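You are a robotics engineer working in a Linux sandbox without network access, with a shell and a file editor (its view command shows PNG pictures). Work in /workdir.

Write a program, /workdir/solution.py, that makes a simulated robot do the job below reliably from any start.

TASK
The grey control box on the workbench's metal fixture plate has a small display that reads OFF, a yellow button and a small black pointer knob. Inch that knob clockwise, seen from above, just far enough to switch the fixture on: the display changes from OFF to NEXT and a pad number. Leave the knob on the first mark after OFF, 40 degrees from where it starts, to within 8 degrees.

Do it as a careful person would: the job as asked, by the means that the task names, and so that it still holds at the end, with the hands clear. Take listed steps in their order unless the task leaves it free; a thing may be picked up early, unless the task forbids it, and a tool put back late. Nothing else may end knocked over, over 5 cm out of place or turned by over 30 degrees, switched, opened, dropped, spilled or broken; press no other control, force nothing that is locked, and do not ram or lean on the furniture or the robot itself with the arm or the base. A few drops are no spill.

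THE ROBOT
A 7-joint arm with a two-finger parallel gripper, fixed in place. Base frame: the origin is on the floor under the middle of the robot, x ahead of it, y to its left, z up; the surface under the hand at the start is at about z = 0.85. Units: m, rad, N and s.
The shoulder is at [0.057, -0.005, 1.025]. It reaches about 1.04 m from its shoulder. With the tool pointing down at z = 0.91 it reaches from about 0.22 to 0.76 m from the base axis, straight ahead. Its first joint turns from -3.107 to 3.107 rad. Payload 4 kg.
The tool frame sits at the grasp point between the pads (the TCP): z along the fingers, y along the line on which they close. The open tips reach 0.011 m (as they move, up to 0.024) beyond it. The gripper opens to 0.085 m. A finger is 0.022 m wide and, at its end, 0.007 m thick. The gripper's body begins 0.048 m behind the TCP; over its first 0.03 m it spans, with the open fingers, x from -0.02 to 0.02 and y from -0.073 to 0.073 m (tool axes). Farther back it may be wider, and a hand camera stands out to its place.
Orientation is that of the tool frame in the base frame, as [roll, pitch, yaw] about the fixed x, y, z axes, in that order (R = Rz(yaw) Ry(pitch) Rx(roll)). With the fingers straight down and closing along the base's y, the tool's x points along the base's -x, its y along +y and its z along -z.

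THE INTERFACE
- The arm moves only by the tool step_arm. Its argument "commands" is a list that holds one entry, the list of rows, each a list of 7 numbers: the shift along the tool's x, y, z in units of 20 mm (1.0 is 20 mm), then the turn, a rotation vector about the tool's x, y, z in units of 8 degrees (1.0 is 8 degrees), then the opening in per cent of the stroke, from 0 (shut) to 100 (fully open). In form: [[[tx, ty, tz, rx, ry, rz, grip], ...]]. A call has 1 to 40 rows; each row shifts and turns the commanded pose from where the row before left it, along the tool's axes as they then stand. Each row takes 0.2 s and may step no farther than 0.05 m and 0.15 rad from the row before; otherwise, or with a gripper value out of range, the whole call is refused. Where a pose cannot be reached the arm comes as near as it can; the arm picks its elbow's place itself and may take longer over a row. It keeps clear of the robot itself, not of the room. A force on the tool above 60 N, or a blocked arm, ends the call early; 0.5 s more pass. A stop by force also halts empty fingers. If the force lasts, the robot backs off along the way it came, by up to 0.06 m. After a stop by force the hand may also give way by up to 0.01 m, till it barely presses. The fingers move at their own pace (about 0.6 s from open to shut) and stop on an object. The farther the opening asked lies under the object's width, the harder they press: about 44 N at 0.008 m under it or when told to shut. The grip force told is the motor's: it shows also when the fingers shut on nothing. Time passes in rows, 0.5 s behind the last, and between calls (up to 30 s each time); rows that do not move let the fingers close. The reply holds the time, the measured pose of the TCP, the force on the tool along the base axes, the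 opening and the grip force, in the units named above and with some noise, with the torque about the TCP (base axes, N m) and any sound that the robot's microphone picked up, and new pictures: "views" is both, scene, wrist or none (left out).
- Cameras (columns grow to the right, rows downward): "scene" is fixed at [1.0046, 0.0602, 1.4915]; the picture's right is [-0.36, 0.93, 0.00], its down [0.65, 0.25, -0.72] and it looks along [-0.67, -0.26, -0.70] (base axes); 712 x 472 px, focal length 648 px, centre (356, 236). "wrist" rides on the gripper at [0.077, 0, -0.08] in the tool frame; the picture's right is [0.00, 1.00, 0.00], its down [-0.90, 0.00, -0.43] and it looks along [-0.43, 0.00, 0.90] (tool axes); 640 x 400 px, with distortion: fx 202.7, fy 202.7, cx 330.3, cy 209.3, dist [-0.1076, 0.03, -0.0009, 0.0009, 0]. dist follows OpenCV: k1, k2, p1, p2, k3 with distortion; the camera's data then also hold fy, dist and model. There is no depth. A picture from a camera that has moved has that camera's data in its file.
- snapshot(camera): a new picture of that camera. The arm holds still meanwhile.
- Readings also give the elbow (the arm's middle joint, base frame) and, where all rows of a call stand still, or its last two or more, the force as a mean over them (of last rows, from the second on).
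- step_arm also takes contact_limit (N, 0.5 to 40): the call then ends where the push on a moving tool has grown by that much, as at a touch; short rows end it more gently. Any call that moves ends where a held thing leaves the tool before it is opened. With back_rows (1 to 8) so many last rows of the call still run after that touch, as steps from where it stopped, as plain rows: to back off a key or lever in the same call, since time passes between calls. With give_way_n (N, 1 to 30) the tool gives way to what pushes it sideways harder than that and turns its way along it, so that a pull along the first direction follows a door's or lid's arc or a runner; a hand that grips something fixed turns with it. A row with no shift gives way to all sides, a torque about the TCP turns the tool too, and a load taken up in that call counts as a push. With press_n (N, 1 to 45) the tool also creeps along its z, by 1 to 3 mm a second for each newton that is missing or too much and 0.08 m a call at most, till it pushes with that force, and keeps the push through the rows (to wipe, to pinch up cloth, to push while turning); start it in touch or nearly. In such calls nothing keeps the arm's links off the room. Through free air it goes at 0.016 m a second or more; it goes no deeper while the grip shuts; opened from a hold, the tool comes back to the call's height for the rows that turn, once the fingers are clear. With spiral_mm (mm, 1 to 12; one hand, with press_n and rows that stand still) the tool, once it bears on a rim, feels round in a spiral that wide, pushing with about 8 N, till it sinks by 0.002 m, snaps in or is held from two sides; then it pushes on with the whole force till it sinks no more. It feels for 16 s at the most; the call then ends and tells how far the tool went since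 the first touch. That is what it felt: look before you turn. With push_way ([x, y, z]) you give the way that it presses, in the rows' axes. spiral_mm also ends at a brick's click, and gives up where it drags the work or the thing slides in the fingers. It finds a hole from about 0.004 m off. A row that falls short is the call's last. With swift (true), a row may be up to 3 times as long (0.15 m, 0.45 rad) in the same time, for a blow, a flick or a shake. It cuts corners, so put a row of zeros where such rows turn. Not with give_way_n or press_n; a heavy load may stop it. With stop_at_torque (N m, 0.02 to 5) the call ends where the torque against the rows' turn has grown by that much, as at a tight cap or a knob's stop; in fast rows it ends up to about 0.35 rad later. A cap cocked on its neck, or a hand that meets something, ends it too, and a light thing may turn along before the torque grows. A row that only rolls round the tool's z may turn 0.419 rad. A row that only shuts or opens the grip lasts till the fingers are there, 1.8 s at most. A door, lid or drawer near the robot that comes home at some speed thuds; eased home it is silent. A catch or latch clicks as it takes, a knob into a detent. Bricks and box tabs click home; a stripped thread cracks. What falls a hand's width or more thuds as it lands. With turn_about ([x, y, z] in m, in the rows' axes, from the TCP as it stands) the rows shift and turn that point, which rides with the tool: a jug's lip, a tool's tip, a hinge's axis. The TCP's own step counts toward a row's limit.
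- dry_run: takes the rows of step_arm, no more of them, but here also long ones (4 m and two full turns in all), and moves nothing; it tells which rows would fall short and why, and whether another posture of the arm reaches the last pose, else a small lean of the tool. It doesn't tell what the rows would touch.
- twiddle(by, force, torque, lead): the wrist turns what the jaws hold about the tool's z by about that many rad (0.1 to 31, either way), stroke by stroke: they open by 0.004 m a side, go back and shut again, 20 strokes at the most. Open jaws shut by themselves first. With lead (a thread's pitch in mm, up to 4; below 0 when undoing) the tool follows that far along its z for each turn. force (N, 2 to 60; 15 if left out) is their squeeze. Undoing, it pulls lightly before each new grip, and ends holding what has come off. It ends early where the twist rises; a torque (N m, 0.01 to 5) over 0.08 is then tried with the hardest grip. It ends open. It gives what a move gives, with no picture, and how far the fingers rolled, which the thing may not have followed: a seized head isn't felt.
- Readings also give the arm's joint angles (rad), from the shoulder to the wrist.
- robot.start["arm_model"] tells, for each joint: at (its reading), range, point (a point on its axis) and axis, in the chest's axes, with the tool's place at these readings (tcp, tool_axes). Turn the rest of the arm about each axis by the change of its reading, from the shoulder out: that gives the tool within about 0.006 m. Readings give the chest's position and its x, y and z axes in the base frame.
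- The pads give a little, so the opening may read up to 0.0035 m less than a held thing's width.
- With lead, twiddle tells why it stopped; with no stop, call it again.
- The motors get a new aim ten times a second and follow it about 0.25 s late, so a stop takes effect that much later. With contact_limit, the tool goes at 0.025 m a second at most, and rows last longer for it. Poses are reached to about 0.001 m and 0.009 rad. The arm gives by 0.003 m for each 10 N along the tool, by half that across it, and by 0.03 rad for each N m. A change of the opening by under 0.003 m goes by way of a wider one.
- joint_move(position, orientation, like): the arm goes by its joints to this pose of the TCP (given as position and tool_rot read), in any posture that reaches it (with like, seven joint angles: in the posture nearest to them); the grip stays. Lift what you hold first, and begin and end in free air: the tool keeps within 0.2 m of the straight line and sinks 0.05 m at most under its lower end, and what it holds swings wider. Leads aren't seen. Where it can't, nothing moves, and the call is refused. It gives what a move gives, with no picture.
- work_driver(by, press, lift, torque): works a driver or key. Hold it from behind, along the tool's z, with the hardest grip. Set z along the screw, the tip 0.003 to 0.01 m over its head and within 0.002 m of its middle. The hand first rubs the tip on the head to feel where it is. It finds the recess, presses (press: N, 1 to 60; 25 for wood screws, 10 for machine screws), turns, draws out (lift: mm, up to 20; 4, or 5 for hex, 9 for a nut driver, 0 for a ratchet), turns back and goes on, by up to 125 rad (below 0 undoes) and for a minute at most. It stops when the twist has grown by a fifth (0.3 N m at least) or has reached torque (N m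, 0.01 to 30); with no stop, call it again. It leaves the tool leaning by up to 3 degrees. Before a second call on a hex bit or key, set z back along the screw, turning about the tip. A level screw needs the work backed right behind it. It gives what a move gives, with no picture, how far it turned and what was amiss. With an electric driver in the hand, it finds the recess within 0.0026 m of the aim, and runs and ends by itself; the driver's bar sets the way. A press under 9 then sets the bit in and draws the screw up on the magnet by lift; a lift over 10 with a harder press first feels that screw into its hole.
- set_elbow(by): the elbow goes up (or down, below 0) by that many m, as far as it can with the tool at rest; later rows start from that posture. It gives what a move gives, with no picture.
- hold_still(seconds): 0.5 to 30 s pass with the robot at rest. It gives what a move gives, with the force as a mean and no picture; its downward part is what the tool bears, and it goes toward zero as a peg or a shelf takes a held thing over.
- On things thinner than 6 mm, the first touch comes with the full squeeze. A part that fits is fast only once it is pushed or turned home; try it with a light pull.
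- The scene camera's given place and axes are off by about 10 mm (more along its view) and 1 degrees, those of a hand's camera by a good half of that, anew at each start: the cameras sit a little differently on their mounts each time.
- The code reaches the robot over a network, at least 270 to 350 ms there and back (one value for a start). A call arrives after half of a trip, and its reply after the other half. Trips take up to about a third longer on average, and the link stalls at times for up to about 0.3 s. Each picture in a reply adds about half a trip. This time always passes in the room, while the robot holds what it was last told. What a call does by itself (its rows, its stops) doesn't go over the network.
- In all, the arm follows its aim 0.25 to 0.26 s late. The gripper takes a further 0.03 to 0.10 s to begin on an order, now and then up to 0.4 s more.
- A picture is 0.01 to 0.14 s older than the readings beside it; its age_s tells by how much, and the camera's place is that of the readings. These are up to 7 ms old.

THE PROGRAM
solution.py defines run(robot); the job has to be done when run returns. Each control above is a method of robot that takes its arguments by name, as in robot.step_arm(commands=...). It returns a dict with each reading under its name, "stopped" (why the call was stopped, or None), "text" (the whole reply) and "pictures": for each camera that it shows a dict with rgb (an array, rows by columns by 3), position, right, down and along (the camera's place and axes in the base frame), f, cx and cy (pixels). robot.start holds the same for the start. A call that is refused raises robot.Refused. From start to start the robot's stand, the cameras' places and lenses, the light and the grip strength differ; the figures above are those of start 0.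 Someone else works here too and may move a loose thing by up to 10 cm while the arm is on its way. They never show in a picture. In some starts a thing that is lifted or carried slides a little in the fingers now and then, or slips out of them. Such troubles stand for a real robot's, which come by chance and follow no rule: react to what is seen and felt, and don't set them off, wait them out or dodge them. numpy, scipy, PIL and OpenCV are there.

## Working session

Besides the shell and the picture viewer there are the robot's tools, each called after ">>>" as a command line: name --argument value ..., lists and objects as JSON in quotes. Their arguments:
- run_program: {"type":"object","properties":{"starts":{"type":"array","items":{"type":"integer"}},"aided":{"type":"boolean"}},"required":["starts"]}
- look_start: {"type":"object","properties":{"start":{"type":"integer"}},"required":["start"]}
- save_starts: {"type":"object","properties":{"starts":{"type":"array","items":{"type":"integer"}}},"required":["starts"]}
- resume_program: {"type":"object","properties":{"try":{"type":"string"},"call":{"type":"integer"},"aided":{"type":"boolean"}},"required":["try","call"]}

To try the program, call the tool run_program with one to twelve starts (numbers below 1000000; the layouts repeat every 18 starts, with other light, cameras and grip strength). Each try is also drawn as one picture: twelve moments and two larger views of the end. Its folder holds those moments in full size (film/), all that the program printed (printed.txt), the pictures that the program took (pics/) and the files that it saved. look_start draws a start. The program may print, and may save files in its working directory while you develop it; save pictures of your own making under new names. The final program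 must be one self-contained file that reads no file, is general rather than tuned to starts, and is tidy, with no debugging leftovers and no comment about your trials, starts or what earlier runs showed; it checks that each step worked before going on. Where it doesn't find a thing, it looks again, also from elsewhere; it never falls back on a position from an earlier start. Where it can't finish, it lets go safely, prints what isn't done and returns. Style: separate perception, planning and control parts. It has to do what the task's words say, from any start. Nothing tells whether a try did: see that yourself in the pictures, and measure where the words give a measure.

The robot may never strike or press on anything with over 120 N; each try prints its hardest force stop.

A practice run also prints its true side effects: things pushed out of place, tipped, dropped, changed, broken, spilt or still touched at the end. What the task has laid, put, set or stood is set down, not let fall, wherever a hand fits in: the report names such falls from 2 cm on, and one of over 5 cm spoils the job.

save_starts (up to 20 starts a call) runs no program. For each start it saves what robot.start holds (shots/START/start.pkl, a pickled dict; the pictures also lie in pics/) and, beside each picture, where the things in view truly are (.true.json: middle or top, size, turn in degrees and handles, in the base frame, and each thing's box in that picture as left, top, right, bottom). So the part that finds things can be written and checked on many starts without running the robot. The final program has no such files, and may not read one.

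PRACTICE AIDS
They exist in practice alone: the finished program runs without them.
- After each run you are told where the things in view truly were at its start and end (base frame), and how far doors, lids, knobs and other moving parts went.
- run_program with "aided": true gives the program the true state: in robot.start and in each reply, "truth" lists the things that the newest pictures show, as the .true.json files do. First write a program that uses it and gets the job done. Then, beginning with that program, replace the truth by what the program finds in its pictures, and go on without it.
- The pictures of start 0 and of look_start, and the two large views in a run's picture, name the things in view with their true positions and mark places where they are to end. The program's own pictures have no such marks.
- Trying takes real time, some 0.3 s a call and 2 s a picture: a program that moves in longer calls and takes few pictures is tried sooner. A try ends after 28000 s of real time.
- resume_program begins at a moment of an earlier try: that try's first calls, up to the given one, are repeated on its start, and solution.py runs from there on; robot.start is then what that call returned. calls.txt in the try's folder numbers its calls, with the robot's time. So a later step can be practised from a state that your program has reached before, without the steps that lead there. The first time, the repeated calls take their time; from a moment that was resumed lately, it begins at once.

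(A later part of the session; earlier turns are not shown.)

>>> run_program --starts '[100,101,102,103,104,105,106,107,108,109,110,111]' --aided false

```text
start 100: the program ran to its end; ended at 84 s after 32 calls; force stops 0; side effects: none; picture: runs/007_start100/film.png
truly, at the start (base frame, m): path selector middle [0.655, -0.135, 0.919], turned to 0.0 degrees (shut 0.0, open 120.0); fixture key middle [0.587, 0.06, 0.941], turned -3.0 degrees; fixture key switch middle [0.601, 0.06, 0.941], turned to 90.0 degrees (shut 0.0, open 90.0); plain spare fixture key middle [0.571, 0.061, 0.909], turned to 0.0 degrees (shut 0.0, open 80.0); touch pad three middle [0.685, 0.06, 0.961], slid to -0.0 (shut 0.0, open 0.005); touch pad five middle [0.635, -0.04, 0.911], slid to -0.0 (shut 0.0, open 0.005); touch pad one middle [0.645, 0.16, 0.921], slid to -0.0 (shut 0.0, open 0.005); touch pad six middle [0.755, -0.06, 0.991], slid to -0.0 (shut 0.0, open 0.005); teach pointer middle [0.65, 0.297, 0.926], turned -90.0 degrees; path clear button middle [0.64, -0.188, 0.916], slid to -0.0 (shut 0.0, open 0.004); pointer stand middle [0.65, 0.3, 0.88], turned -90.0 degrees
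truly, at the end (base frame, m): path selector middle [0.655, -0.135, 0.919], turned to 38.9 degrees (shut 0.0, open 120.0); fixture key middle [0.587, 0.06, 0.941], turned -3.0 degrees; touch pad five middle [0.635, -0.04, 0.911], slid to -0.0 (shut 0.0, open 0.005); path clear button middle [0.64, -0.188, 0.916], slid to -0.0 (shut 0.0, open 0.004); fixture key switch middle [0.601, 0.06, 0.941], turned to 90.0 degrees (shut 0.0, open 90.0); plain spare fixture key middle [0.571, 0.061, 0.909], turned to 0.0 degrees (shut 0.0, open 80.0); touch pad six middle [0.755, -0.06, 0.991], slid to -0.0 (shut 0.0, open 0.005); touch pad three middle [0.685, 0.06, 0.961], slid to -0.0 (shut 0.0, open 0.005); touch pad four middle [0.8, 0.02, 1.071], slid to -0.0 (shut 0.0, open 0.005); touch pad one middle [0.645, 0.16, 0.921], slid to -0.0 (shut 0.0, open 0.005); touch pad two middle [0.785, 0.15, 1.021], slid to -0.0 (shut 0.0, open 0.005); parts pallet middle [0.675, -0.4, 0.865], turned -90.0 degrees
truly, parts that move: path selector turns from 0 (shut) to 120 (open) degrees: 0 at the start, 0 to 38.9 on the way, 38.9 at the end; fixture key switch turns from 0 (shut) to 90 (open) degrees: 90 at the start, 90 to 90 on the way, 90 at the end; plain spare fixture key turns from 0 (shut) to 80 (open) degrees: 0 at the start, 0 to 0 on the way, 0 at the end; touch pad three slides from 0 (shut) to 5 (open) mm: -0 at the start, -0 to -0 on the way, -0 at the end; touch pad five slides from 0 (shut) to 5 (open) mm: -0 at the start, -0 to -0 on the way, -0 at the end; touch pad one slides from 0 (shut) to 5 (open) mm: -0 at the start, -0 to -0 on the way, -0 at the end; touch pad six slides from 0 (shut) to 5 (open) mm: -0 at the start, -0 to -0 on the way, -0 at the end; path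 clear button slides from 0 (shut) to 4 (open) mm: -0 at the start, -0 to -0 on the way, -0 at the end
Knob at [ 0.655  -0.1347  0.9118], pointing at 60.9 degrees.
Knob turned by 38.4 degrees; the display reads NEXT.
Done: the fixture is on and the hand is clear.

start 101: the program ran to its end; ended at 68 s after 31 calls; force stops 0; side effects: none; picture: runs/007_start101/film.png
truly, at the start (base frame, m): path selector middle [0.655, -0.085, 0.919], turned to 0.0 degrees (shut 0.0, open 120.0); fixture key middle [0.587, 0.11, 0.941], turned -3.0 degrees; plain spare fixture key middle [0.571, 0.111, 0.909], turned to 0.0 degrees (shut 0.0, open 80.0); touch pad five middle [0.635, 0.01, 0.911], slid to -0.0 (shut 0.0, open 0.005); path clear button middle [0.64, -0.138, 0.916], slid to -0.0 (shut 0.0, open 0.004); touch pad three middle [0.685, 0.11, 0.961], slid to -0.0 (shut 0.0, open 0.005); touch pad six middle [0.755, -0.01, 0.991], slid to -0.0 (shut 0.0, open 0.005)
truly, at the end (base frame, m): path selector middle [0.655, -0.085, 0.919], turned to 38.9 degrees (shut 0.0, open 120.0); path clear button middle [0.64, -0.138, 0.916], slid to -0.0 (shut 0.0, open 0.004); touch pad five middle [0.635, 0.01, 0.911], slid to -0.0 (shut 0.0, open 0.005); fixture key middle [0.587, 0.11, 0.941], turned -3.0 degrees; fixture key switch middle [0.601, 0.11, 0.941], turned to 90.0 degrees (shut 0.0, open 90.0); touch pad six middle [0.755, -0.01, 0.991], slid to -0.0 (shut 0.0, open 0.005); plain spare fixture key middle [0.571, 0.111, 0.909], turned to 0.0 degrees (shut 0.0, open 80.0); touch pad three middle [0.685, 0.11, 0.961], slid to -0.0 (shut 0.0, open 0.005); touch pad four middle [0.8, 0.07, 1.071], slid to -0.0 (shut 0.0, open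 0.005); touch pad one middle [0.645, 0.21, 0.921], slid to -0.0 (shut 0.0, open 0.005); touch pad two middle [0.785, 0.2, 1.021], slid to -0.0 (shut 0.0, open 0.005); parts pallet middle [0.675, -0.35, 0.865], turned -90.0 degrees; dull sleeve middle [0.83, -0.27, 0.881], turned -90.0 degrees
truly, parts that move: path selector turns from 0 (shut) to 120 (open) degrees: 0 at the start, 0 to 38.9 on the way, 38.9 at the end; plain spare fixture key turns from 0 (shut) to 80 (open) degrees: 0 at the start, 0 to 0 on the way, 0 at the end; touch pad five slides from 0 (shut) to 5 (open) mm: -0 at the start, -0 to -0 on the way, -0 at the end; path clear button slides from 0 (shut) to 4 (open) mm: -0 at the start, -0 to -0 on the way, -0 at the end; touch pad three slides from 0 (shut) to 5 (open) mm: -0 at the start, -0 to -0 on the way, -0 at the end; touch pad six slides from 0 (shut) to 5 (open) mm: -0 at the start, -0 to -0 on the way, -0 at the end; touch pad four slides from 0 (shut) to 5 (open) mm: -0 at the start, -0 to -0 on the way, -0 at the end; touch pad one slides from 0 (shut) to 5 (open) mm: -0 at the start, -0 to -0 on the way, -0 at the end
Knob at [ 0.6547 -0.0856  0.9113], pointing at 60.8 degrees.
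Knob turned by 39.2 degrees; the display reads NEXT.
Done: the fixture is on and the hand is clear.

start 102: the program ran to its end; ended at 67 s after 31 calls; force stops 0; side effects: none; picture: runs/007_start102/film.png
truly, at the start (base frame, m): path selector middle [0.705, -0.085, 0.919], turned to 0.0 degrees (shut 0.0, open 120.0); path clear button middle [0.69, -0.138, 0.916], slid to -0.0 (shut 0.0, open 0.004); touch pad five middle [0.685, 0.01, 0.911], slid to -0.0 (shut 0.0, open 0.005); fixture key middle [0.637, 0.11, 0.941], turned -3.0 degrees; fixture key switch middle [0.651, 0.11, 0.941], turned to 90.0 degrees (shut 0.0, open 90.0); plain spare fixture key middle [0.621, 0.111, 0.909], turned to 0.0 degrees (shut 0.0, open 80.0); touch pad six middle [0.805, -0.01, 0.991], slid to -0.0 (shut 0.0, open 0.005)
truly, at the end (base frame, m): path selector middle [0.705, -0.085, 0.919], turned to 38.9 degrees (shut 0.0, open 120.0); path clear button middle [0.69, -0.138, 0.916], slid to -0.0 (shut 0.0, open 0.004); touch pad five middle [0.685, 0.01, 0.911], slid to -0.0 (shut 0.0, open 0.005); fixture key middle [0.637, 0.11, 0.941], turned -3.0 degrees; fixture key switch middle [0.651, 0.11, 0.941], turned to 90.0 degrees (shut 0.0, open 90.0); plain spare fixture key middle [0.621, 0.111, 0.909], turned to 0.0 degrees (shut 0.0, open 80.0); touch pad six middle [0.805, -0.01, 0.991], slid to -0.0 (shut 0.0, open 0.005); touch pad three middle [0.735, 0.11, 0.961], slid to -0.0 (shut 0.0, open 0.005); touch pad four middle [0.85, 0.07, 1.071], slid to -0.0 (shut 0.0, open 0.005); touch pad one middle [0.695, 0.21, 0.921], slid to -0.0 (shut 0.0, open 0.005); touch pad two middle [0.835, 0.2, 1.021], slid to -0.0 (shut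 0.0, open 0.005); parts pallet middle [0.725, -0.35, 0.865], turned -90.0 degrees; dull sleeve middle [0.88, -0.27, 0.881], turned -90.0 degrees
truly, parts that move: path selector turns from 0 (shut) to 120 (open) degrees: 0 at the start, 0 to 38.9 on the way, 38.9 at the end; path clear button slides from 0 (shut) to 4 (open) mm: -0 at the start, -0 to -0 on the way, -0 at the end; touch pad five slides from 0 (shut) to 5 (open) mm: -0 at the start, -0 to -0 on the way, -0 at the end; fixture key switch turns from 0 (shut) to 90 (open) degrees: 90 at the start, 90 to 90 on the way, 90 at the end; plain spare fixture key turns from 0 (shut) to 80 (open) degrees: 0 at the start, 0 to 0 on the way, 0 at the end; touch pad six slides from 0 (shut) to 5 (open) mm: -0 at the start, -0 to -0 on the way, -0 at the end; touch pad three slides from 0 (shut) to 5 (open) mm: -0 at the start, -0 to -0 on the way, -0 at the end; touch pad one slides from 0 (shut) to 5 (open) mm: -0 at the start, -0 to -0 on the way, -0 at the end
Knob at [ 0.705  -0.0849  0.9118], pointing at 60.9 degrees.
Knob turned by 39.4 degrees; the display reads NEXT.
Done: the fixture is on and the hand is clear.

start 103: the program ran to its end; ended at 68 s after 31 calls; force stops 0; side effects: none; picture: runs/007_start103/film.png
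truly, at the start (base frame, m): path selector middle [0.655, -0.135, 0.919], turned to 0.0 degrees (shut 0.0, open 120.0); path clear button middle [0.64, -0.188, 0.916], slid to -0.0 (shut 0.0, open 0.004)
truly, at the end (base frame, m): path selector middle [0.655, -0.135, 0.919], turned to 38.4 degrees (shut 0.0, open 120.0); touch pad five middle [0.635, -0.04, 0.911], slid to -0.0 (shut 0.0, open 0.005); fixture key middle [0.587, 0.06, 0.941], turned -3.0 degrees; path clear button middle [0.64, -0.188, 0.916], slid to -0.0 (shut 0.0, open 0.004); fixture key switch middle [0.601, 0.06, 0.941], turned to 90.0 degrees (shut 0.0, open 90.0); touch pad six middle [0.755, -0.06, 0.991], slid to -0.0 (shut 0.0, open 0.005); plain spare fixture key middle [0.571, 0.061, 0.909], turned to 0.0 degrees (shut 0.0, open 80.0); touch pad three middle [0.685, 0.06, 0.961], slid to -0.0 (shut 0.0, open 0.005); touch pad four middle [0.8, 0.02, 1.071], slid to -0.0 (shut 0.0, open 0.005); touch pad one middle [0.645, 0.16, 0.921], slid to -0.0 (shut 0.0, open 0.005); touch pad two middle [0.785, 0.15, 1.021], slid to -0.0 (shut 0.0, open 0.005); parts pallet middle [0.675, -0.4, 0.865], turned -90.0 degrees; dull sleeve middle [0.83, -0.32, 0.881], turned -90.0 degrees
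truly, parts that move: path selector turns from 0 (shut) to 120 (open) degrees: 0 at the start, 0 to 38.4 on the way, 38.4 at the end; path clear button slides from 0 (shut) to 4 (open) mm: -0 at the start, -0 to -0 on the way, -0 at the end; plain spare fixture key turns from 0 (shut) to 80 (open) degrees: 0 at the start, 0 to 0 on the way, 0 at the end; touch pad five slides from 0 (shut) to 5 (open) mm: -0 at the start, -0 to -0 on the way, -0 at the end; touch pad three slides from 0 (shut) to 5 (open) mm: -0 at the start, -0 to -0 on the way, -0 at the end; touch pad six slides from 0 (shut) to 5 (open) mm: -0 at the start, -0 to -0 on the way, -0 at the end; touch pad four slides from 0 (shut) to 5 (open) mm: -0 at the start, -0 to -0 on the way, -0 at the end; touch pad one slides from 0 (shut) to 5 (open) mm: -0 at the start, -0 to -0 on the way, -0 at the end
Knob at [ 0.6543 -0.1349  0.911 ], pointing at 61.3 degrees.
Knob turned by 37.9 degrees; the display reads NEXT.
Done: the fixture is on and the hand is clear.

start 104: the program ran to its end; ended at 68 s after 31 calls; force stops 0; side effects: none; picture: runs/007_start104/film.png
truly, at the start (base frame, m): path selector middle [0.655, -0.085, 0.919], turned to 0.0 degrees (shut 0.0, open 120.0); path clear button middle [0.64, -0.138, 0.916], slid to -0.0 (shut 0.0, open 0.004); touch pad five middle [0.635, 0.01, 0.911], slid to -0.0 (shut 0.0, open 0.005); fixture key middle [0.587, 0.11, 0.941], turned -3.0 degrees; fixture key switch middle [0.601, 0.11, 0.941], turned to 90.0 degrees (shut 0.0, open 90.0); plain spare fixture key middle [0.571, 0.111, 0.909], turned to 0.0 degrees (shut 0.0, open 80.0); touch pad six middle [0.755, -0.01, 0.991], slid to -0.0 (shut 0.0,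 open 0.005); touch pad four middle [0.8, 0.07, 1.071], slid to -0.0 (shut 0.0, open 0.005); touch pad one middle [0.645, 0.21, 0.921], slid to -0.0 (shut 0.0, open 0.005); parts pallet middle [0.675, -0.35, 0.865], turned -90.0 degrees
truly, at the end (base frame, m): path selector middle [0.655, -0.085, 0.919], turned to 39.2 degrees (shut 0.0, open 120.0); path clear button middle [0.64, -0.138, 0.916], slid to -0.0 (shut 0.0, open 0.004); touch pad five middle [0.635, 0.01, 0.911], slid to -0.0 (shut 0.0, open 0.005); fixture key middle [0.587, 0.11, 0.941], turned -3.0 degrees; fixture key switch middle [0.601, 0.11, 0.941], turned to 90.0 degrees (shut 0.0, open 90.0); plain spare fixture key middle [0.571, 0.111, 0.909], turned to 0.0 degrees (shut 0.0, open 80.0); touch pad six middle [0.755, -0.01, 0.991], slid to -0.0 (shut 0.0, open 0.005); touch pad three middle [0.685, 0.11, 0.961], slid to -0.0 (shut 0.0, open 0.005); touch pad four middle [0.8, 0.07, 1.071], slid to -0.0 (shut 0.0, open 0.005); touch pad two middle [0.785, 0.2, 1.021], slid to -0.0 (shut 0.0, open 0.005); parts pallet middle [0.675, -0.35, 0.865], turned -90.0 degrees; dull sleeve middle [0.83, -0.27, 0.881], turned -90.0 degrees
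truly, parts that move: path selector turns from 0 (shut) to 120 (open) degrees: 0 at the start, 0 to 39.2 on the way, 39.2 at the end; path clear button slides from 0 (shut) to 4 (open) mm: -0 at the start, -0 to -0 on the way, -0 at the end; touch pad five slides from 0 (shut) to 5 (open) mm: -0 at the start, -0 to -0 on the way, -0 at the end; fixture key switch turns from 0 (shut) to 90 (open) degrees: 90 at the start, 90 to 90 on the way, 90 at the end; plain spare fixture key turns from 0 (shut) to 80 (open) degrees: 0 at the start, 0 to 0 on the way, 0 at the end; touch pad six slides from 0 (shut) to 5 (open) mm: -0 at the start, -0 to -0 on the way, -0 at the end; touch pad four slides from 0 (shut) to 5 (open) mm: -0 at the start, -0 to -0 on the way, -0 at the end; touch pad one slides from 0 (shut) to 5 (open) mm: -0 at the start, -0 to -0 on the way, -0 at the end
Knob at [ 0.6552 -0.0848  0.9122], pointing at 60.8 degrees.
Knob turned by 39.0 degrees; the display reads NEXT.
Done: the fixture is on and the hand is clear.

start 105: the program ran to its end; ended at 67 s after 31 calls; force stops 0; side effects: none; picture: runs/007_start105/film.png
truly, at the start (base frame, m): path selector middle [0.655, -0.085, 0.919], turned to 0.0 degrees (shut 0.0, open 120.0); path clear button middle [0.64, -0.138, 0.916], slid to -0.0 (shut 0.0, open 0.004); touch pad five middle [0.635, 0.01, 0.911], slid to -0.0 (shut 0.0, open 0.005); parts pallet middle [0.675, -0.35, 0.865], turned -90.0 degrees; fixture key middle [0.587, 0.11, 0.941], turned -3.0 degrees; fixture key switch middle [0.601, 0.11, 0.941], turned to 90.0 degrees (shut 0.0, open 90.0); plain spare fixture key middle [0.571, 0.111, 0.909], turned to 0.0 degrees (shut 0.0, open 80.0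)
truly, at the end (base frame, m): path selector middle [0.655, -0.085, 0.919], turned to 39.1 degrees (shut 0.0, open 120.0); path clear button middle [0.64, -0.138, 0.916], slid to -0.0 (shut 0.0, open 0.004); touch pad five middle [0.635, 0.01, 0.911], slid to -0.0 (shut 0.0, open 0.005); fixture key middle [0.587, 0.11, 0.941], turned -3.0 degrees; fixture key switch middle [0.601, 0.11, 0.941], turned to 90.0 degrees (shut 0.0, open 90.0); plain spare fixture key middle [0.571, 0.111, 0.909], turned to 0.0 degrees (shut 0.0, open 80.0); touch pad six middle [0.755, -0.01, 0.991], slid to -0.0 (shut 0.0, open 0.005); touch pad three middle [0.685, 0.11, 0.961], slid to -0.0 (shut 0.0, open 0.005); touch pad four middle [0.8, 0.07, 1.071], slid to -0.0 (shut 0.0, open 0.005); touch pad one middle [0.645, 0.21, 0.921], slid to -0.0 (shut 0.0, open 0.005); touch pad two middle [0.785, 0.2, 1.021], slid to -0.0 (shut 0.0, open 0.005); parts pallet middle [0.675, -0.35, 0.865], turned -90.0 degrees; dull sleeve middle [0.83, -0.27, 0.881], turned -90.0 degrees
truly, parts that move: path selector turns from 0 (shut) to 120 (open) degrees: 0 at the start, 0 to 39.1 on the way, 39.1 at the end; path clear button slides from 0 (shut) to 4 (open) mm: -0 at the start, -0 to -0 on the way, -0 at the end; touch pad five slides from 0 (shut) to 5 (open) mm: -0 at the start, -0 to -0 on the way, -0 at the end; fixture key switch turns from 0 (shut) to 90 (open) degrees: 90 at the start, 90 to 90 on the way, 90 at the end; plain spare fixture key turns from 0 (shut) to 80 (open) degrees: 0 at the start, 0 to 0 on the way, 0 at the end; touch pad three slides from 0 (shut) to 5 (open) mm: -0 at the start, -0 to -0 on the way, -0 at the end; touch pad four slides from 0 (shut) to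 5 (open) mm: -0 at the start, -0 to -0 on the way, -0 at the end; touch pad one slides from 0 (shut) to 5 (open) mm: -0 at the start, -0 to -0 on the way, -0 at the end
Knob at [ 0.6547 -0.0852  0.9115], pointing at 60.7 degrees.
Knob turned by 39.5 degrees; the display reads NEXT.
Done: the fixture is on and the hand is clear.

start 106: the program ran to its end; ended at 80 s after 31 calls; force stops 0; side effects: none; picture: runs/007_start106/film.png
truly, at the start (base frame, m): path selector middle [0.655, -0.085, 0.919], turned to 0.0 degrees (shut 0.0, open 120.0); fixture key middle [0.587, 0.11, 0.941], turned -3.0 degrees; fixture key switch middle [0.601, 0.11, 0.941], turned to 90.0 degrees (shut 0.0, open 90.0); touch pad five middle [0.635, 0.01, 0.911], slid to -0.0 (shut 0.0, open 0.005); plain spare fixture key middle [0.571, 0.111, 0.909], turned to 0.0 degrees (shut 0.0, open 80.0); path clear button middle [0.64, -0.138, 0.916], slid to -0.0 (shut 0.0, open 0.004); touch pad three middle [0.685, 0.11, 0.961], slid to -0.0 (shut 0.0, open 0.005); touch pad six middle [0.755, -0.01, 0.991], slid to -0.0 (shut 0.0, open 0.005); touch pad four middle [0.8, 0.07, 1.071], slid to -0.0 (shut 0.0, open 0.005); touch pad one middle [0.645, 0.21, 0.921], slid to -0.0 (shut 0.0, open 0.005); left bench drawer middle [0.513, 0.117, 0.703], slid to 0.0 (shut 0.0, open 0.4); parts pallet middle [0.675, -0.35, 0.865], turned -90.0 degrees
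truly, at the end (base frame, m): path selector middle [0.655, -0.085, 0.919], turned to 39.2 degrees (shut 0.0, open 120.0); path clear button middle [0.64, -0.138, 0.916], slid to -0.0 (shut 0.0, open 0.004); touch pad five middle [0.635, 0.01, 0.911], slid to -0.0 (shut 0.0, open 0.005); fixture key middle [0.587, 0.11, 0.941], turned -3.0 degrees; fixture key switch middle [0.601, 0.11, 0.941], turned to 90.0 degrees (shut 0.0, open 90.0); plain spare fixture key middle [0.571, 0.111, 0.909], turned to 0.0 degrees (shut 0.0, open 80.0); touch pad six middle [0.755, -0.01, 0.991], slid to -0.0 (shut 0.0, open 0.005); touch pad three middle [0.685, 0.11, 0.961], slid to -0.0 (shut 0.0, open 0.005); touch pad four middle [0.8, 0.07, 1.071], slid to -0.0 (shut 0.0, open 0.005); touch pad one middle [0.645, 0.21, 0.921], slid to -0.0 (shut 0.0, open 0.005); touch pad two middle [0.785, 0.2, 1.021], slid to -0.0 (shut 0.0, open 0.005); parts pallet middle [0.675, -0.35, 0.865], turned -90.0 degrees; dull sleeve middle [0.83, -0.27, 0.881], turned -90.0 degrees
truly, parts that move: path selector turns from 0 (shut) to 120 (open) degrees: 0 at the start, 0 to 39.2 on the way, 39.2 at the end; fixture key switch turns from 0 (shut) to 90 (open) degrees: 90 at the start, 90 to 90 on the way, 90 at the end; touch pad five slides from 0 (shut) to 5 (open) mm: -0 at the start, -0 to -0 on the way, -0 at the end; plain spare fixture key turns from 0 (shut) to 80 (open) degrees: 0 at the start, 0 to 0 on the way, 0 at the end; path clear button slides from 0 (shut) to 4 (open) mm: -0 at the start, -0 to -0 on the way, -0 at the end; touch pad three slides from 0 (shut) to 5 (open) mm: -0 at the start, -0 to -0 on the way, -0 at the end; touch pad six slides from 0 (shut) to 5 (open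) mm: -0 at the start, -0 to -0 on the way, -0 at the end; touch pad four slides from 0 (shut) to 5 (open) mm: -0 at the start, -0 to -0 on the way, -0 at the end
Knob at [ 0.6545 -0.0848  0.9113], pointing at 60.7 degrees.
Knob turned by 39.4 degrees; the display reads NEXT.
Done: the fixture is on and the hand is clear.

start 107: the program ran to its end; ended at 69 s after 31 calls; force stops 0; side effects: none; picture: runs/007_start107/film.png
truly, at the start (base frame, m): path selector middle [0.655, -0.085, 0.919], turned to 0.0 degrees (shut 0.0, open 120.0); path clear button middle [0.64, -0.138, 0.916], slid to -0.0 (shut 0.0, open 0.004); parts pallet middle [0.675, -0.35, 0.865], turned -90.0 degrees
truly, at the end (base frame, m): path selector middle [0.655, -0.085, 0.919], turned to 39.1 degrees (shut 0.0, open 120.0); path clear button middle [0.64, -0.138, 0.916], slid to -0.0 (shut 0.0, open 0.004); touch pad five middle [0.635, 0.01, 0.911], slid to -0.0 (shut 0.0, open 0.005); fixture key middle [0.587, 0.11, 0.941], turned -3.0 degrees; fixture key switch middle [0.601, 0.11, 0.941], turned to 90.0 degrees (shut 0.0, open 90.0); plain spare fixture key middle [0.571, 0.111, 0.909], turned to 0.0 degrees (shut 0.0, open 80.0); touch pad six middle [0.755, -0.01, 0.991], slid to -0.0 (shut 0.0, open 0.005); touch pad three middle [0.685, 0.11, 0.961], slid to -0.0 (shut 0.0, open 0.005); touch pad four middle [0.8, 0.07, 1.071], slid to -0.0 (shut 0.0, open 0.005); touch pad one middle [0.645, 0.21, 0.921], slid to -0.0 (shut 0.0, open 0.005); touch pad two middle [0.785, 0.2, 1.021], slid to -0.0 (shut 0.0, open 0.005); parts pallet middle [0.675, -0.35, 0.865], turned -90.0 degrees
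truly, parts that move: path selector turns from 0 (shut) to 120 (open) degrees: 0 at the start, 0 to 39.1 on the way, 39.1 at the end; path clear button slides from 0 (shut) to 4 (open) mm: -0 at the start, -0 to -0 on the way, -0 at the end; fixture key switch turns from 0 (shut) to 90 (open) degrees: 90 at the start, 90 to 90 on the way, 90 at the end; touch pad five slides from 0 (shut) to 5 (open) mm: -0 at the start, -0 to -0 on the way, -0 at the end; plain spare fixture key turns from 0 (shut) to 80 (open) degrees: 0 at the start, 0 to 0 on the way, 0 at the end; touch pad three slides from 0 (shut) to 5 (open) mm: -0 at the start, -0 to -0 on the way, -0 at the end; touch pad six slides from 0 (shut) to 5 (open) mm: -0 at the start, -0 to -0 on the way, -0 at the end; touch pad four slides from 0 (shut) to 5 (open) mm: -0 at the start, -0 to -0 on the way, -0 at the end
Knob at [ 0.655  -0.0854  0.9112], pointing at 60.7 degrees.
Knob turned by 39.0 degrees; the display reads NEXT.
Done: the fixture is on and the hand is clear.

start 108: the program ran to its end; ended at 69 s after 32 calls; force stops 0; side effects: none; picture: runs/007_start108/film.png
truly, at the start (base frame, m): path selector middle [0.705, -0.085, 0.919], turned to 0.0 degrees (shut 0.0, open 120.0)
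truly, at the end (base frame, m): path selector middle [0.705, -0.085, 0.919], turned to 38.9 degrees (shut 0.0, open 120.0); path clear button middle [0.69, -0.138, 0.916], slid to -0.0 (shut 0.0, open 0.004); touch pad five middle [0.685, 0.01, 0.911], slid to -0.0 (shut 0.0, open 0.005); fixture key middle [0.637, 0.11, 0.941], turned -3.0 degrees; plain spare fixture key middle [0.621, 0.111, 0.909], turned to 0.0 degrees (shut 0.0, open 80.0); touch pad six middle [0.805, -0.01, 0.991], slid to -0.0 (shut 0.0, open 0.005); touch pad three middle [0.735, 0.11, 0.961], slid to -0.0 (shut 0.0, open 0.005); touch pad four middle [0.85, 0.07, 1.071], slid to -0.0 (shut 0.0, open 0.005); touch pad one middle [0.695, 0.21, 0.921], slid to -0.0 (shut 0.0, open 0.005); touch pad two middle [0.835, 0.2, 1.021], slid to -0.0 (shut 0.0, open 0.005); parts pallet middle [0.725, -0.35, 0.865], turned -90.0 degrees; dull sleeve middle [0.88, -0.27, 0.881], turned -90.0 degrees
truly, parts that move: path selector turns from 0 (shut) to 120 (open) degrees: 0 at the start, 0 to 38.9 on the way, 38.9 at the end; plain spare fixture key turns from 0 (shut) to 80 (open) degrees: 0 at the start, 0 to 0 on the way, 0 at the end; touch pad five slides from 0 (shut) to 5 (open) mm: -0 at the start, -0 to -0 on the way, -0 at the end; path clear button slides from 0 (shut) to 4 (open) mm: -0 at the start, -0 to -0 on the way, -0 at the end; touch pad three slides from 0 (shut) to 5 (open) mm: -0 at the start, -0 to -0 on the way, -0 at the end; touch pad six slides from 0 (shut) to 5 (open) mm: -0 at the start, -0 to -0 on the way, -0 at the end; touch pad one slides from 0 (shut) to 5 (open) mm: -0 at the start, -0 to -0 on the way, -0 at the end; left bench drawer slides from 0 (shut) to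 400 (open) mm: 0 at the start, 0 to 0 on the way, 0 at the end
Knob at [ 0.7044 -0.0853  0.9114], pointing at 60.9 degrees.
Knob turned by 38.5 degrees; the display reads NEXT.
Done: the fixture is on and the hand is clear.

start 109: the program ran to its end; ended at 70 s after 32 calls; force stops 0; side effects: none; picture: runs/007_start109/film.png
truly, at the start (base frame, m): path selector middle [0.655, -0.135, 0.919], turned to 0.0 degrees (shut 0.0, open 120.0); path clear button middle [0.64, -0.188, 0.916], slid to -0.0 (shut 0.0, open 0.004); touch pad five middle [0.635, -0.04, 0.911], slid to -0.0 (shut 0.0, open 0.005); fixture key middle [0.587, 0.06, 0.941], turned -3.0 degrees; plain spare fixture key middle [0.571, 0.061, 0.909], turned to 0.0 degrees (shut 0.0, open 80.0); parts pallet middle [0.675, -0.4, 0.865], turned -90.0 degrees
truly, at the end (base frame, m): path selector middle [0.655, -0.135, 0.919], turned to 38.9 degrees (shut 0.0, open 120.0); fixture key middle [0.587, 0.06, 0.941], turned -3.0 degrees; touch pad five middle [0.635, -0.04, 0.911], slid to -0.0 (shut 0.0, open 0.005); path clear button middle [0.64, -0.188, 0.916], slid to -0.0 (shut 0.0, open 0.004); plain spare fixture key middle [0.571, 0.061, 0.909], turned to 0.0 degrees (shut 0.0, open 80.0); touch pad six middle [0.755, -0.06, 0.991], slid to -0.0 (shut 0.0, open 0.005); touch pad three middle [0.685, 0.06, 0.961], slid to -0.0 (shut 0.0, open 0.005); touch pad four middle [0.8, 0.02, 1.071], slid to -0.0 (shut 0.0, open 0.005); touch pad one middle [0.645, 0.16, 0.921], slid to -0.0 (shut 0.0, open 0.005); parts pallet middle [0.675, -0.4, 0.865], turned -90.0 degrees
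truly, parts that move: path selector turns from 0 (shut) to 120 (open) degrees: 0 at the start, 0 to 38.9 on the way, 38.9 at the end; path clear button slides from 0 (shut) to 4 (open) mm: -0 at the start, -0 to -0 on the way, -0 at the end; touch pad five slides from 0 (shut) to 5 (open) mm: -0 at the start, -0 to -0 on the way, -0 at the end; plain spare fixture key turns from 0 (shut) to 80 (open) degrees: 0 at the start, 0 to 0 on the way, 0 at the end; touch pad three slides from 0 (shut) to 5 (open) mm: -0 at the start, -0 to -0 on the way, -0 at the end; touch pad six slides from 0 (shut) to 5 (open) mm: -0 at the start, -0 to -0 on the way, -0 at the end; touch pad four slides from 0 (shut) to 5 (open) mm: -0 at the start, -0 to -0 on the way, -0 at the end; touch pad one slides from 0 (shut) to 5 (open) mm: -0 at the start, -0 to -0 on the way, -0 at the end
Knob at [ 0.6544 -0.1353  0.9119], pointing at 60.8 degrees.
Knob turned by 38.9 degrees; the display reads NEXT.
Done: the fixture is on and the hand is clear.

start 110: the program ran to its end; ended at 71 s after 32 calls; force stops 0; side effects: none; picture: runs/007_start110/film.png
truly, at the start (base frame, m): path selector middle [0.655, -0.085, 0.919], turned to 0.0 degrees (shut 0.0, open 120.0); path clear button middle [0.64, -0.138, 0.916], slid to -0.0 (shut 0.0, open 0.004); parts pallet middle [0.675, -0.35, 0.865], turned -90.0 degrees; touch pad five middle [0.635, 0.01, 0.911], slid to -0.0 (shut 0.0, open 0.005)
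truly, at the end (base frame, m): path selector middle [0.655, -0.085, 0.919], turned to 39.0 degrees (shut 0.0, open 120.0); path clear button middle [0.64, -0.138, 0.916], slid to -0.0 (shut 0.0, open 0.004); touch pad five middle [0.635, 0.01, 0.911], slid to -0.0 (shut 0.0, open 0.005); fixture key middle [0.587, 0.11, 0.941], turned -3.0 degrees; fixture key switch middle [0.601, 0.11, 0.941], turned to 90.0 degrees (shut 0.0, open 90.0); plain spare fixture key middle [0.571, 0.111, 0.909], turned to 0.0 degrees (shut 0.0, open 80.0); touch pad six middle [0.755, -0.01, 0.991], slid to -0.0 (shut 0.0, open 0.005); touch pad three middle [0.685, 0.11, 0.961], slid to -0.0 (shut 0.0, open 0.005); touch pad four middle [0.8, 0.07, 1.071], slid to -0.0 (shut 0.0, open 0.005); touch pad one middle [0.645, 0.21, 0.921], slid to -0.0 (shut 0.0, open 0.005); touch pad two middle [0.785, 0.2, 1.021], slid to -0.0 (shut 0.0, open 0.005); parts pallet middle [0.675, -0.35, 0.865], turned -90.0 degrees; dull sleeve middle [0.83, -0.27, 0.881], turned -90.0 degrees
truly, parts that move: path selector turns from 0 (shut) to 120 (open) degrees: 0 at the start, 0 to 39 on the way, 39 at the end; path clear button slides from 0 (shut) to 4 (open) mm: -0 at the start, -0 to -0 on the way, -0 at the end; touch pad five slides from 0 (shut) to 5 (open) mm: -0 at the start, -0 to -0 on the way, -0 at the end; fixture key switch turns from 0 (shut) to 90 (open) degrees: 90 at the start, 90 to 90 on the way, 90 at the end; plain spare fixture key turns from 0 (shut) to 80 (open) degrees: 0 at the start, 0 to 0 on the way, 0 at the end; touch pad three slides from 0 (shut) to 5 (open) mm: -0 at the start, -0 to -0 on the way, -0 at the end; touch pad six slides from 0 (shut) to 5 (open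) mm: -0 at the start, -0 to -0 on the way, -0 at the end; touch pad four slides from 0 (shut) to 5 (open) mm: -0 at the start, -0 to -0 on the way, -0 at the end
Knob at [ 0.6545 -0.0853  0.9112], pointing at 60.7 degrees.
Knob turned by 38.6 degrees; the display reads NEXT.
Done: the fixture is on and the hand is clear.

start 111: the program ran to its end; ended at 68 s after 31 calls; force stops 0; side effects: none; picture: runs/007_start111/film.png
truly, at the start (base frame, m): path selector middle [0.705, -0.085, 0.919], turned to 0.0 degrees (shut 0.0, open 120.0); fixture key middle [0.637, 0.11, 0.941], turned -3.0 degrees; path clear button middle [0.69, -0.138, 0.916], slid to -0.0 (shut 0.0, open 0.004); touch pad five middle [0.685, 0.01, 0.911], slid to -0.0 (shut 0.0, open 0.005); fixture key switch middle [0.651, 0.11, 0.941], turned to 90.0 degrees (shut 0.0, open 90.0); plain spare fixture key middle [0.621, 0.111, 0.909], turned to 0.0 degrees (shut 0.0, open 80.0); touch pad three middle [0.735, 0.11, 0.961], slid to -0.0 (shut 0.0, open 0.005); touch pad six middle [0.805, -0.01, 0.991], slid to -0.0 (shut 0.0, open 0.005); touch pad four middle [0.85, 0.07, 1.071], slid to -0.0 (shut 0.0, open 0.005); touch pad one middle [0.695, 0.21, 0.921], slid to -0.0 (shut 0.0, open 0.005)
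truly, at the end (base frame, m): path selector middle [0.705, -0.085, 0.919], turned to 39.2 degrees (shut 0.0, open 120.0); path clear button middle [0.69, -0.138, 0.916], slid to -0.0 (shut 0.0, open 0.004); touch pad five middle [0.685, 0.01, 0.911], slid to -0.0 (shut 0.0, open 0.005); fixture key middle [0.637, 0.11, 0.941], turned -3.0 degrees; fixture key switch middle [0.651, 0.11, 0.941], turned to 90.0 degrees (shut 0.0, open 90.0); plain spare fixture key middle [0.621, 0.111, 0.909], turned to 0.0 degrees (shut 0.0, open 80.0); touch pad six middle [0.805, -0.01, 0.991], slid to -0.0 (shut 0.0, open 0.005); touch pad three middle [0.735, 0.11, 0.961], slid to -0.0 (shut 0.0, open 0.005); touch pad four middle [0.85, 0.07, 1.071], slid to -0.0 (shut 0.0, open 0.005); touch pad two middle [0.835, 0.2, 1.021], slid to -0.0 (shut 0.0, open 0.005); parts pallet middle [0.725, -0.35, 0.865], turned -90.0 degrees; dull sleeve middle [0.88, -0.27, 0.881], turned -90.0 degrees
truly, parts that move: path selector turns from 0 (shut) to 120 (open) degrees: 0 at the start, 0 to 39.2 on the way, 39.2 at the end; path clear button slides from 0 (shut) to 4 (open) mm: -0 at the start, -0 to -0 on the way, -0 at the end; touch pad five slides from 0 (shut) to 5 (open) mm: -0 at the start, -0 to -0 on the way, -0 at the end; fixture key switch turns from 0 (shut) to 90 (open) degrees: 90 at the start, 90 to 90 on the way, 90 at the end; plain spare fixture key turns from 0 (shut) to 80 (open) degrees: 0 at the start, 0 to 0 on the way, 0 at the end; touch pad three slides from 0 (shut) to 5 (open) mm: -0 at the start, -0 to -0 on the way, -0 at the end; touch pad six slides from 0 (shut) to 5 (open) mm: -0 at the start, -0 to -0 on the way, -0 at the end; touch pad four slides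 from 0 (shut) to 5 (open) mm: -0 at the start, -0 to -0 on the way, -0 at the end
Knob at [ 0.7049 -0.0856  0.9122], pointing at 61.0 degrees.
Knob turned by 38.9 degrees; the display reads NEXT.
Done: the fixture is on and the hand is clear.
```

View /workdir/runs/007_start100/film.png

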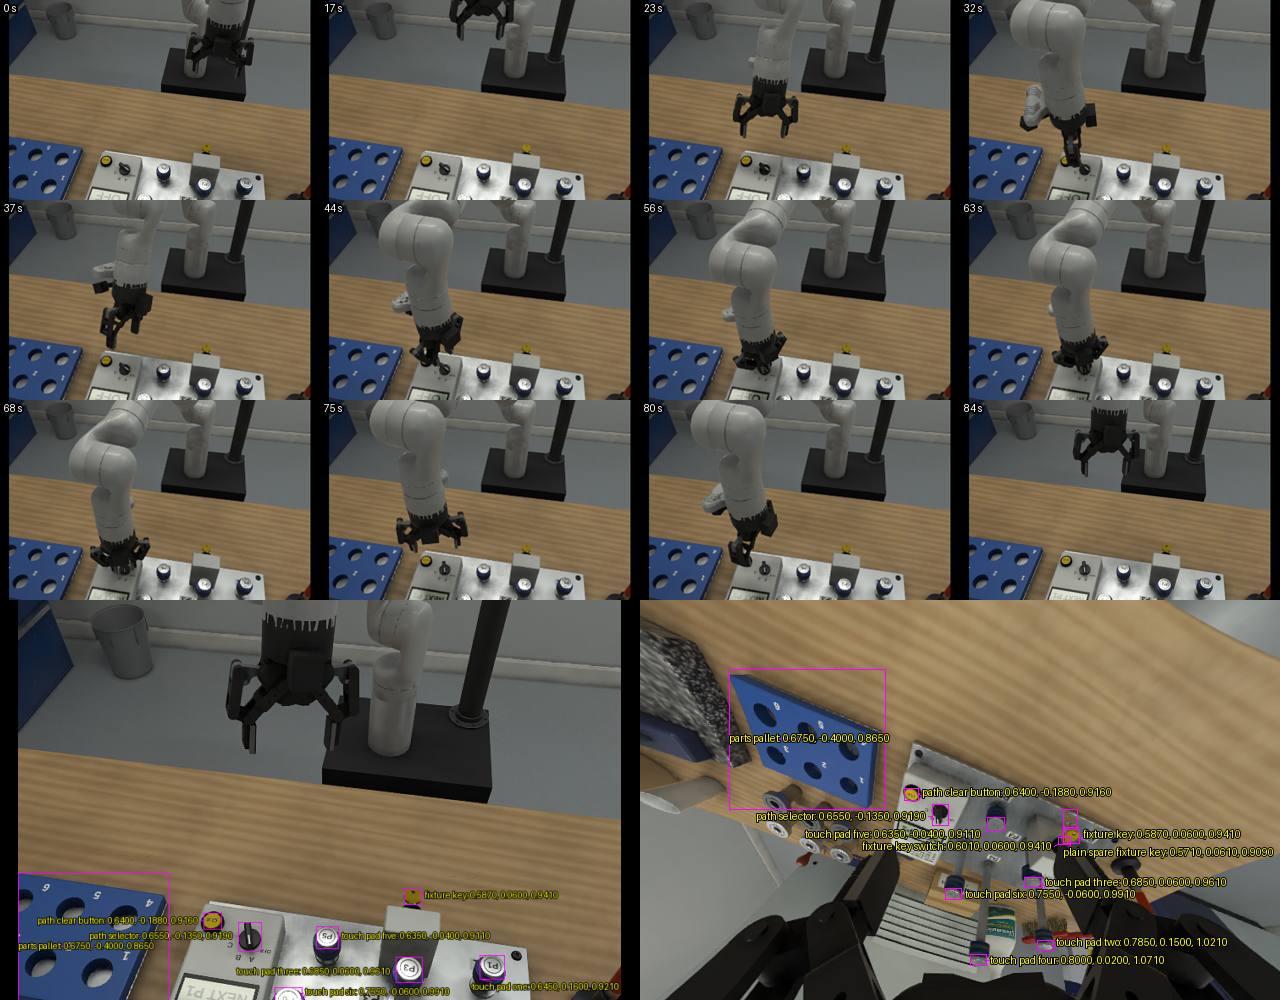

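```bash
cd /workdir; cut -c1-200 runs/007_start100/calls.txt; echo; cut -c1-200 runs/007_start106/calls.txt | head -8; ls runs/007_start100 runs/007_start100/pics
```

```text
1 16.5 s joint_move
2 18.6 s step_arm
3 19.1 s snapshot
4 22.4 s step_arm
5 22.8 s snapshot
6 25.8 s step_arm
7 26.2 s snapshot
8 31.4 s step_arm
9 31.8 s snapshot
10 36.2 s step_arm
11 36.6 s snapshot
12 41.7 s step_arm
13 44.2 s step_arm
14 47.5 s step_arm
15 50.2 s step_arm
16 52.0 s step_arm
17 53.8 s step_arm
18 55.5 s step_arm
19 57.2 s step_arm
20 58.9 s step_arm
21 60.6 s step_arm
22 62.4 s step_arm
23 64.0 s step_arm
24 65.8 s step_arm
25 68.1 s step_arm
26 70.4 s step_arm
27 72.9 s step_arm
28 74.3 s step_arm
29 74.7 s snapshot
30 79.5 s step_arm
31 79.9 s snapshot
32 84.2 s step_arm

1 16.7 s joint_move
2 18.8 s step_arm
3 19.1 s snapshot
4 22.3 s step_arm
5 22.6 s snapshot
6 25.4 s step_arm
7 25.7 s snapshot
8 30.8 s step_arm
runs/007_start100:
calls.txt
film
film.png
pics
printed.txt
solution.py

runs/007_start100/pics:
000_scene.json
000_scene.png
000_wrist.json
000_wrist.png
004_wrist.json
004_wrist.png
007_wrist.json
007_wrist.png
009_wrist.json
009_wrist.png
012_wrist.json
012_wrist.png
014_wrist.json
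014_wrist.png
039_wrist.json
039_wrist.png
041_wrist.json
041_wrist.png
```

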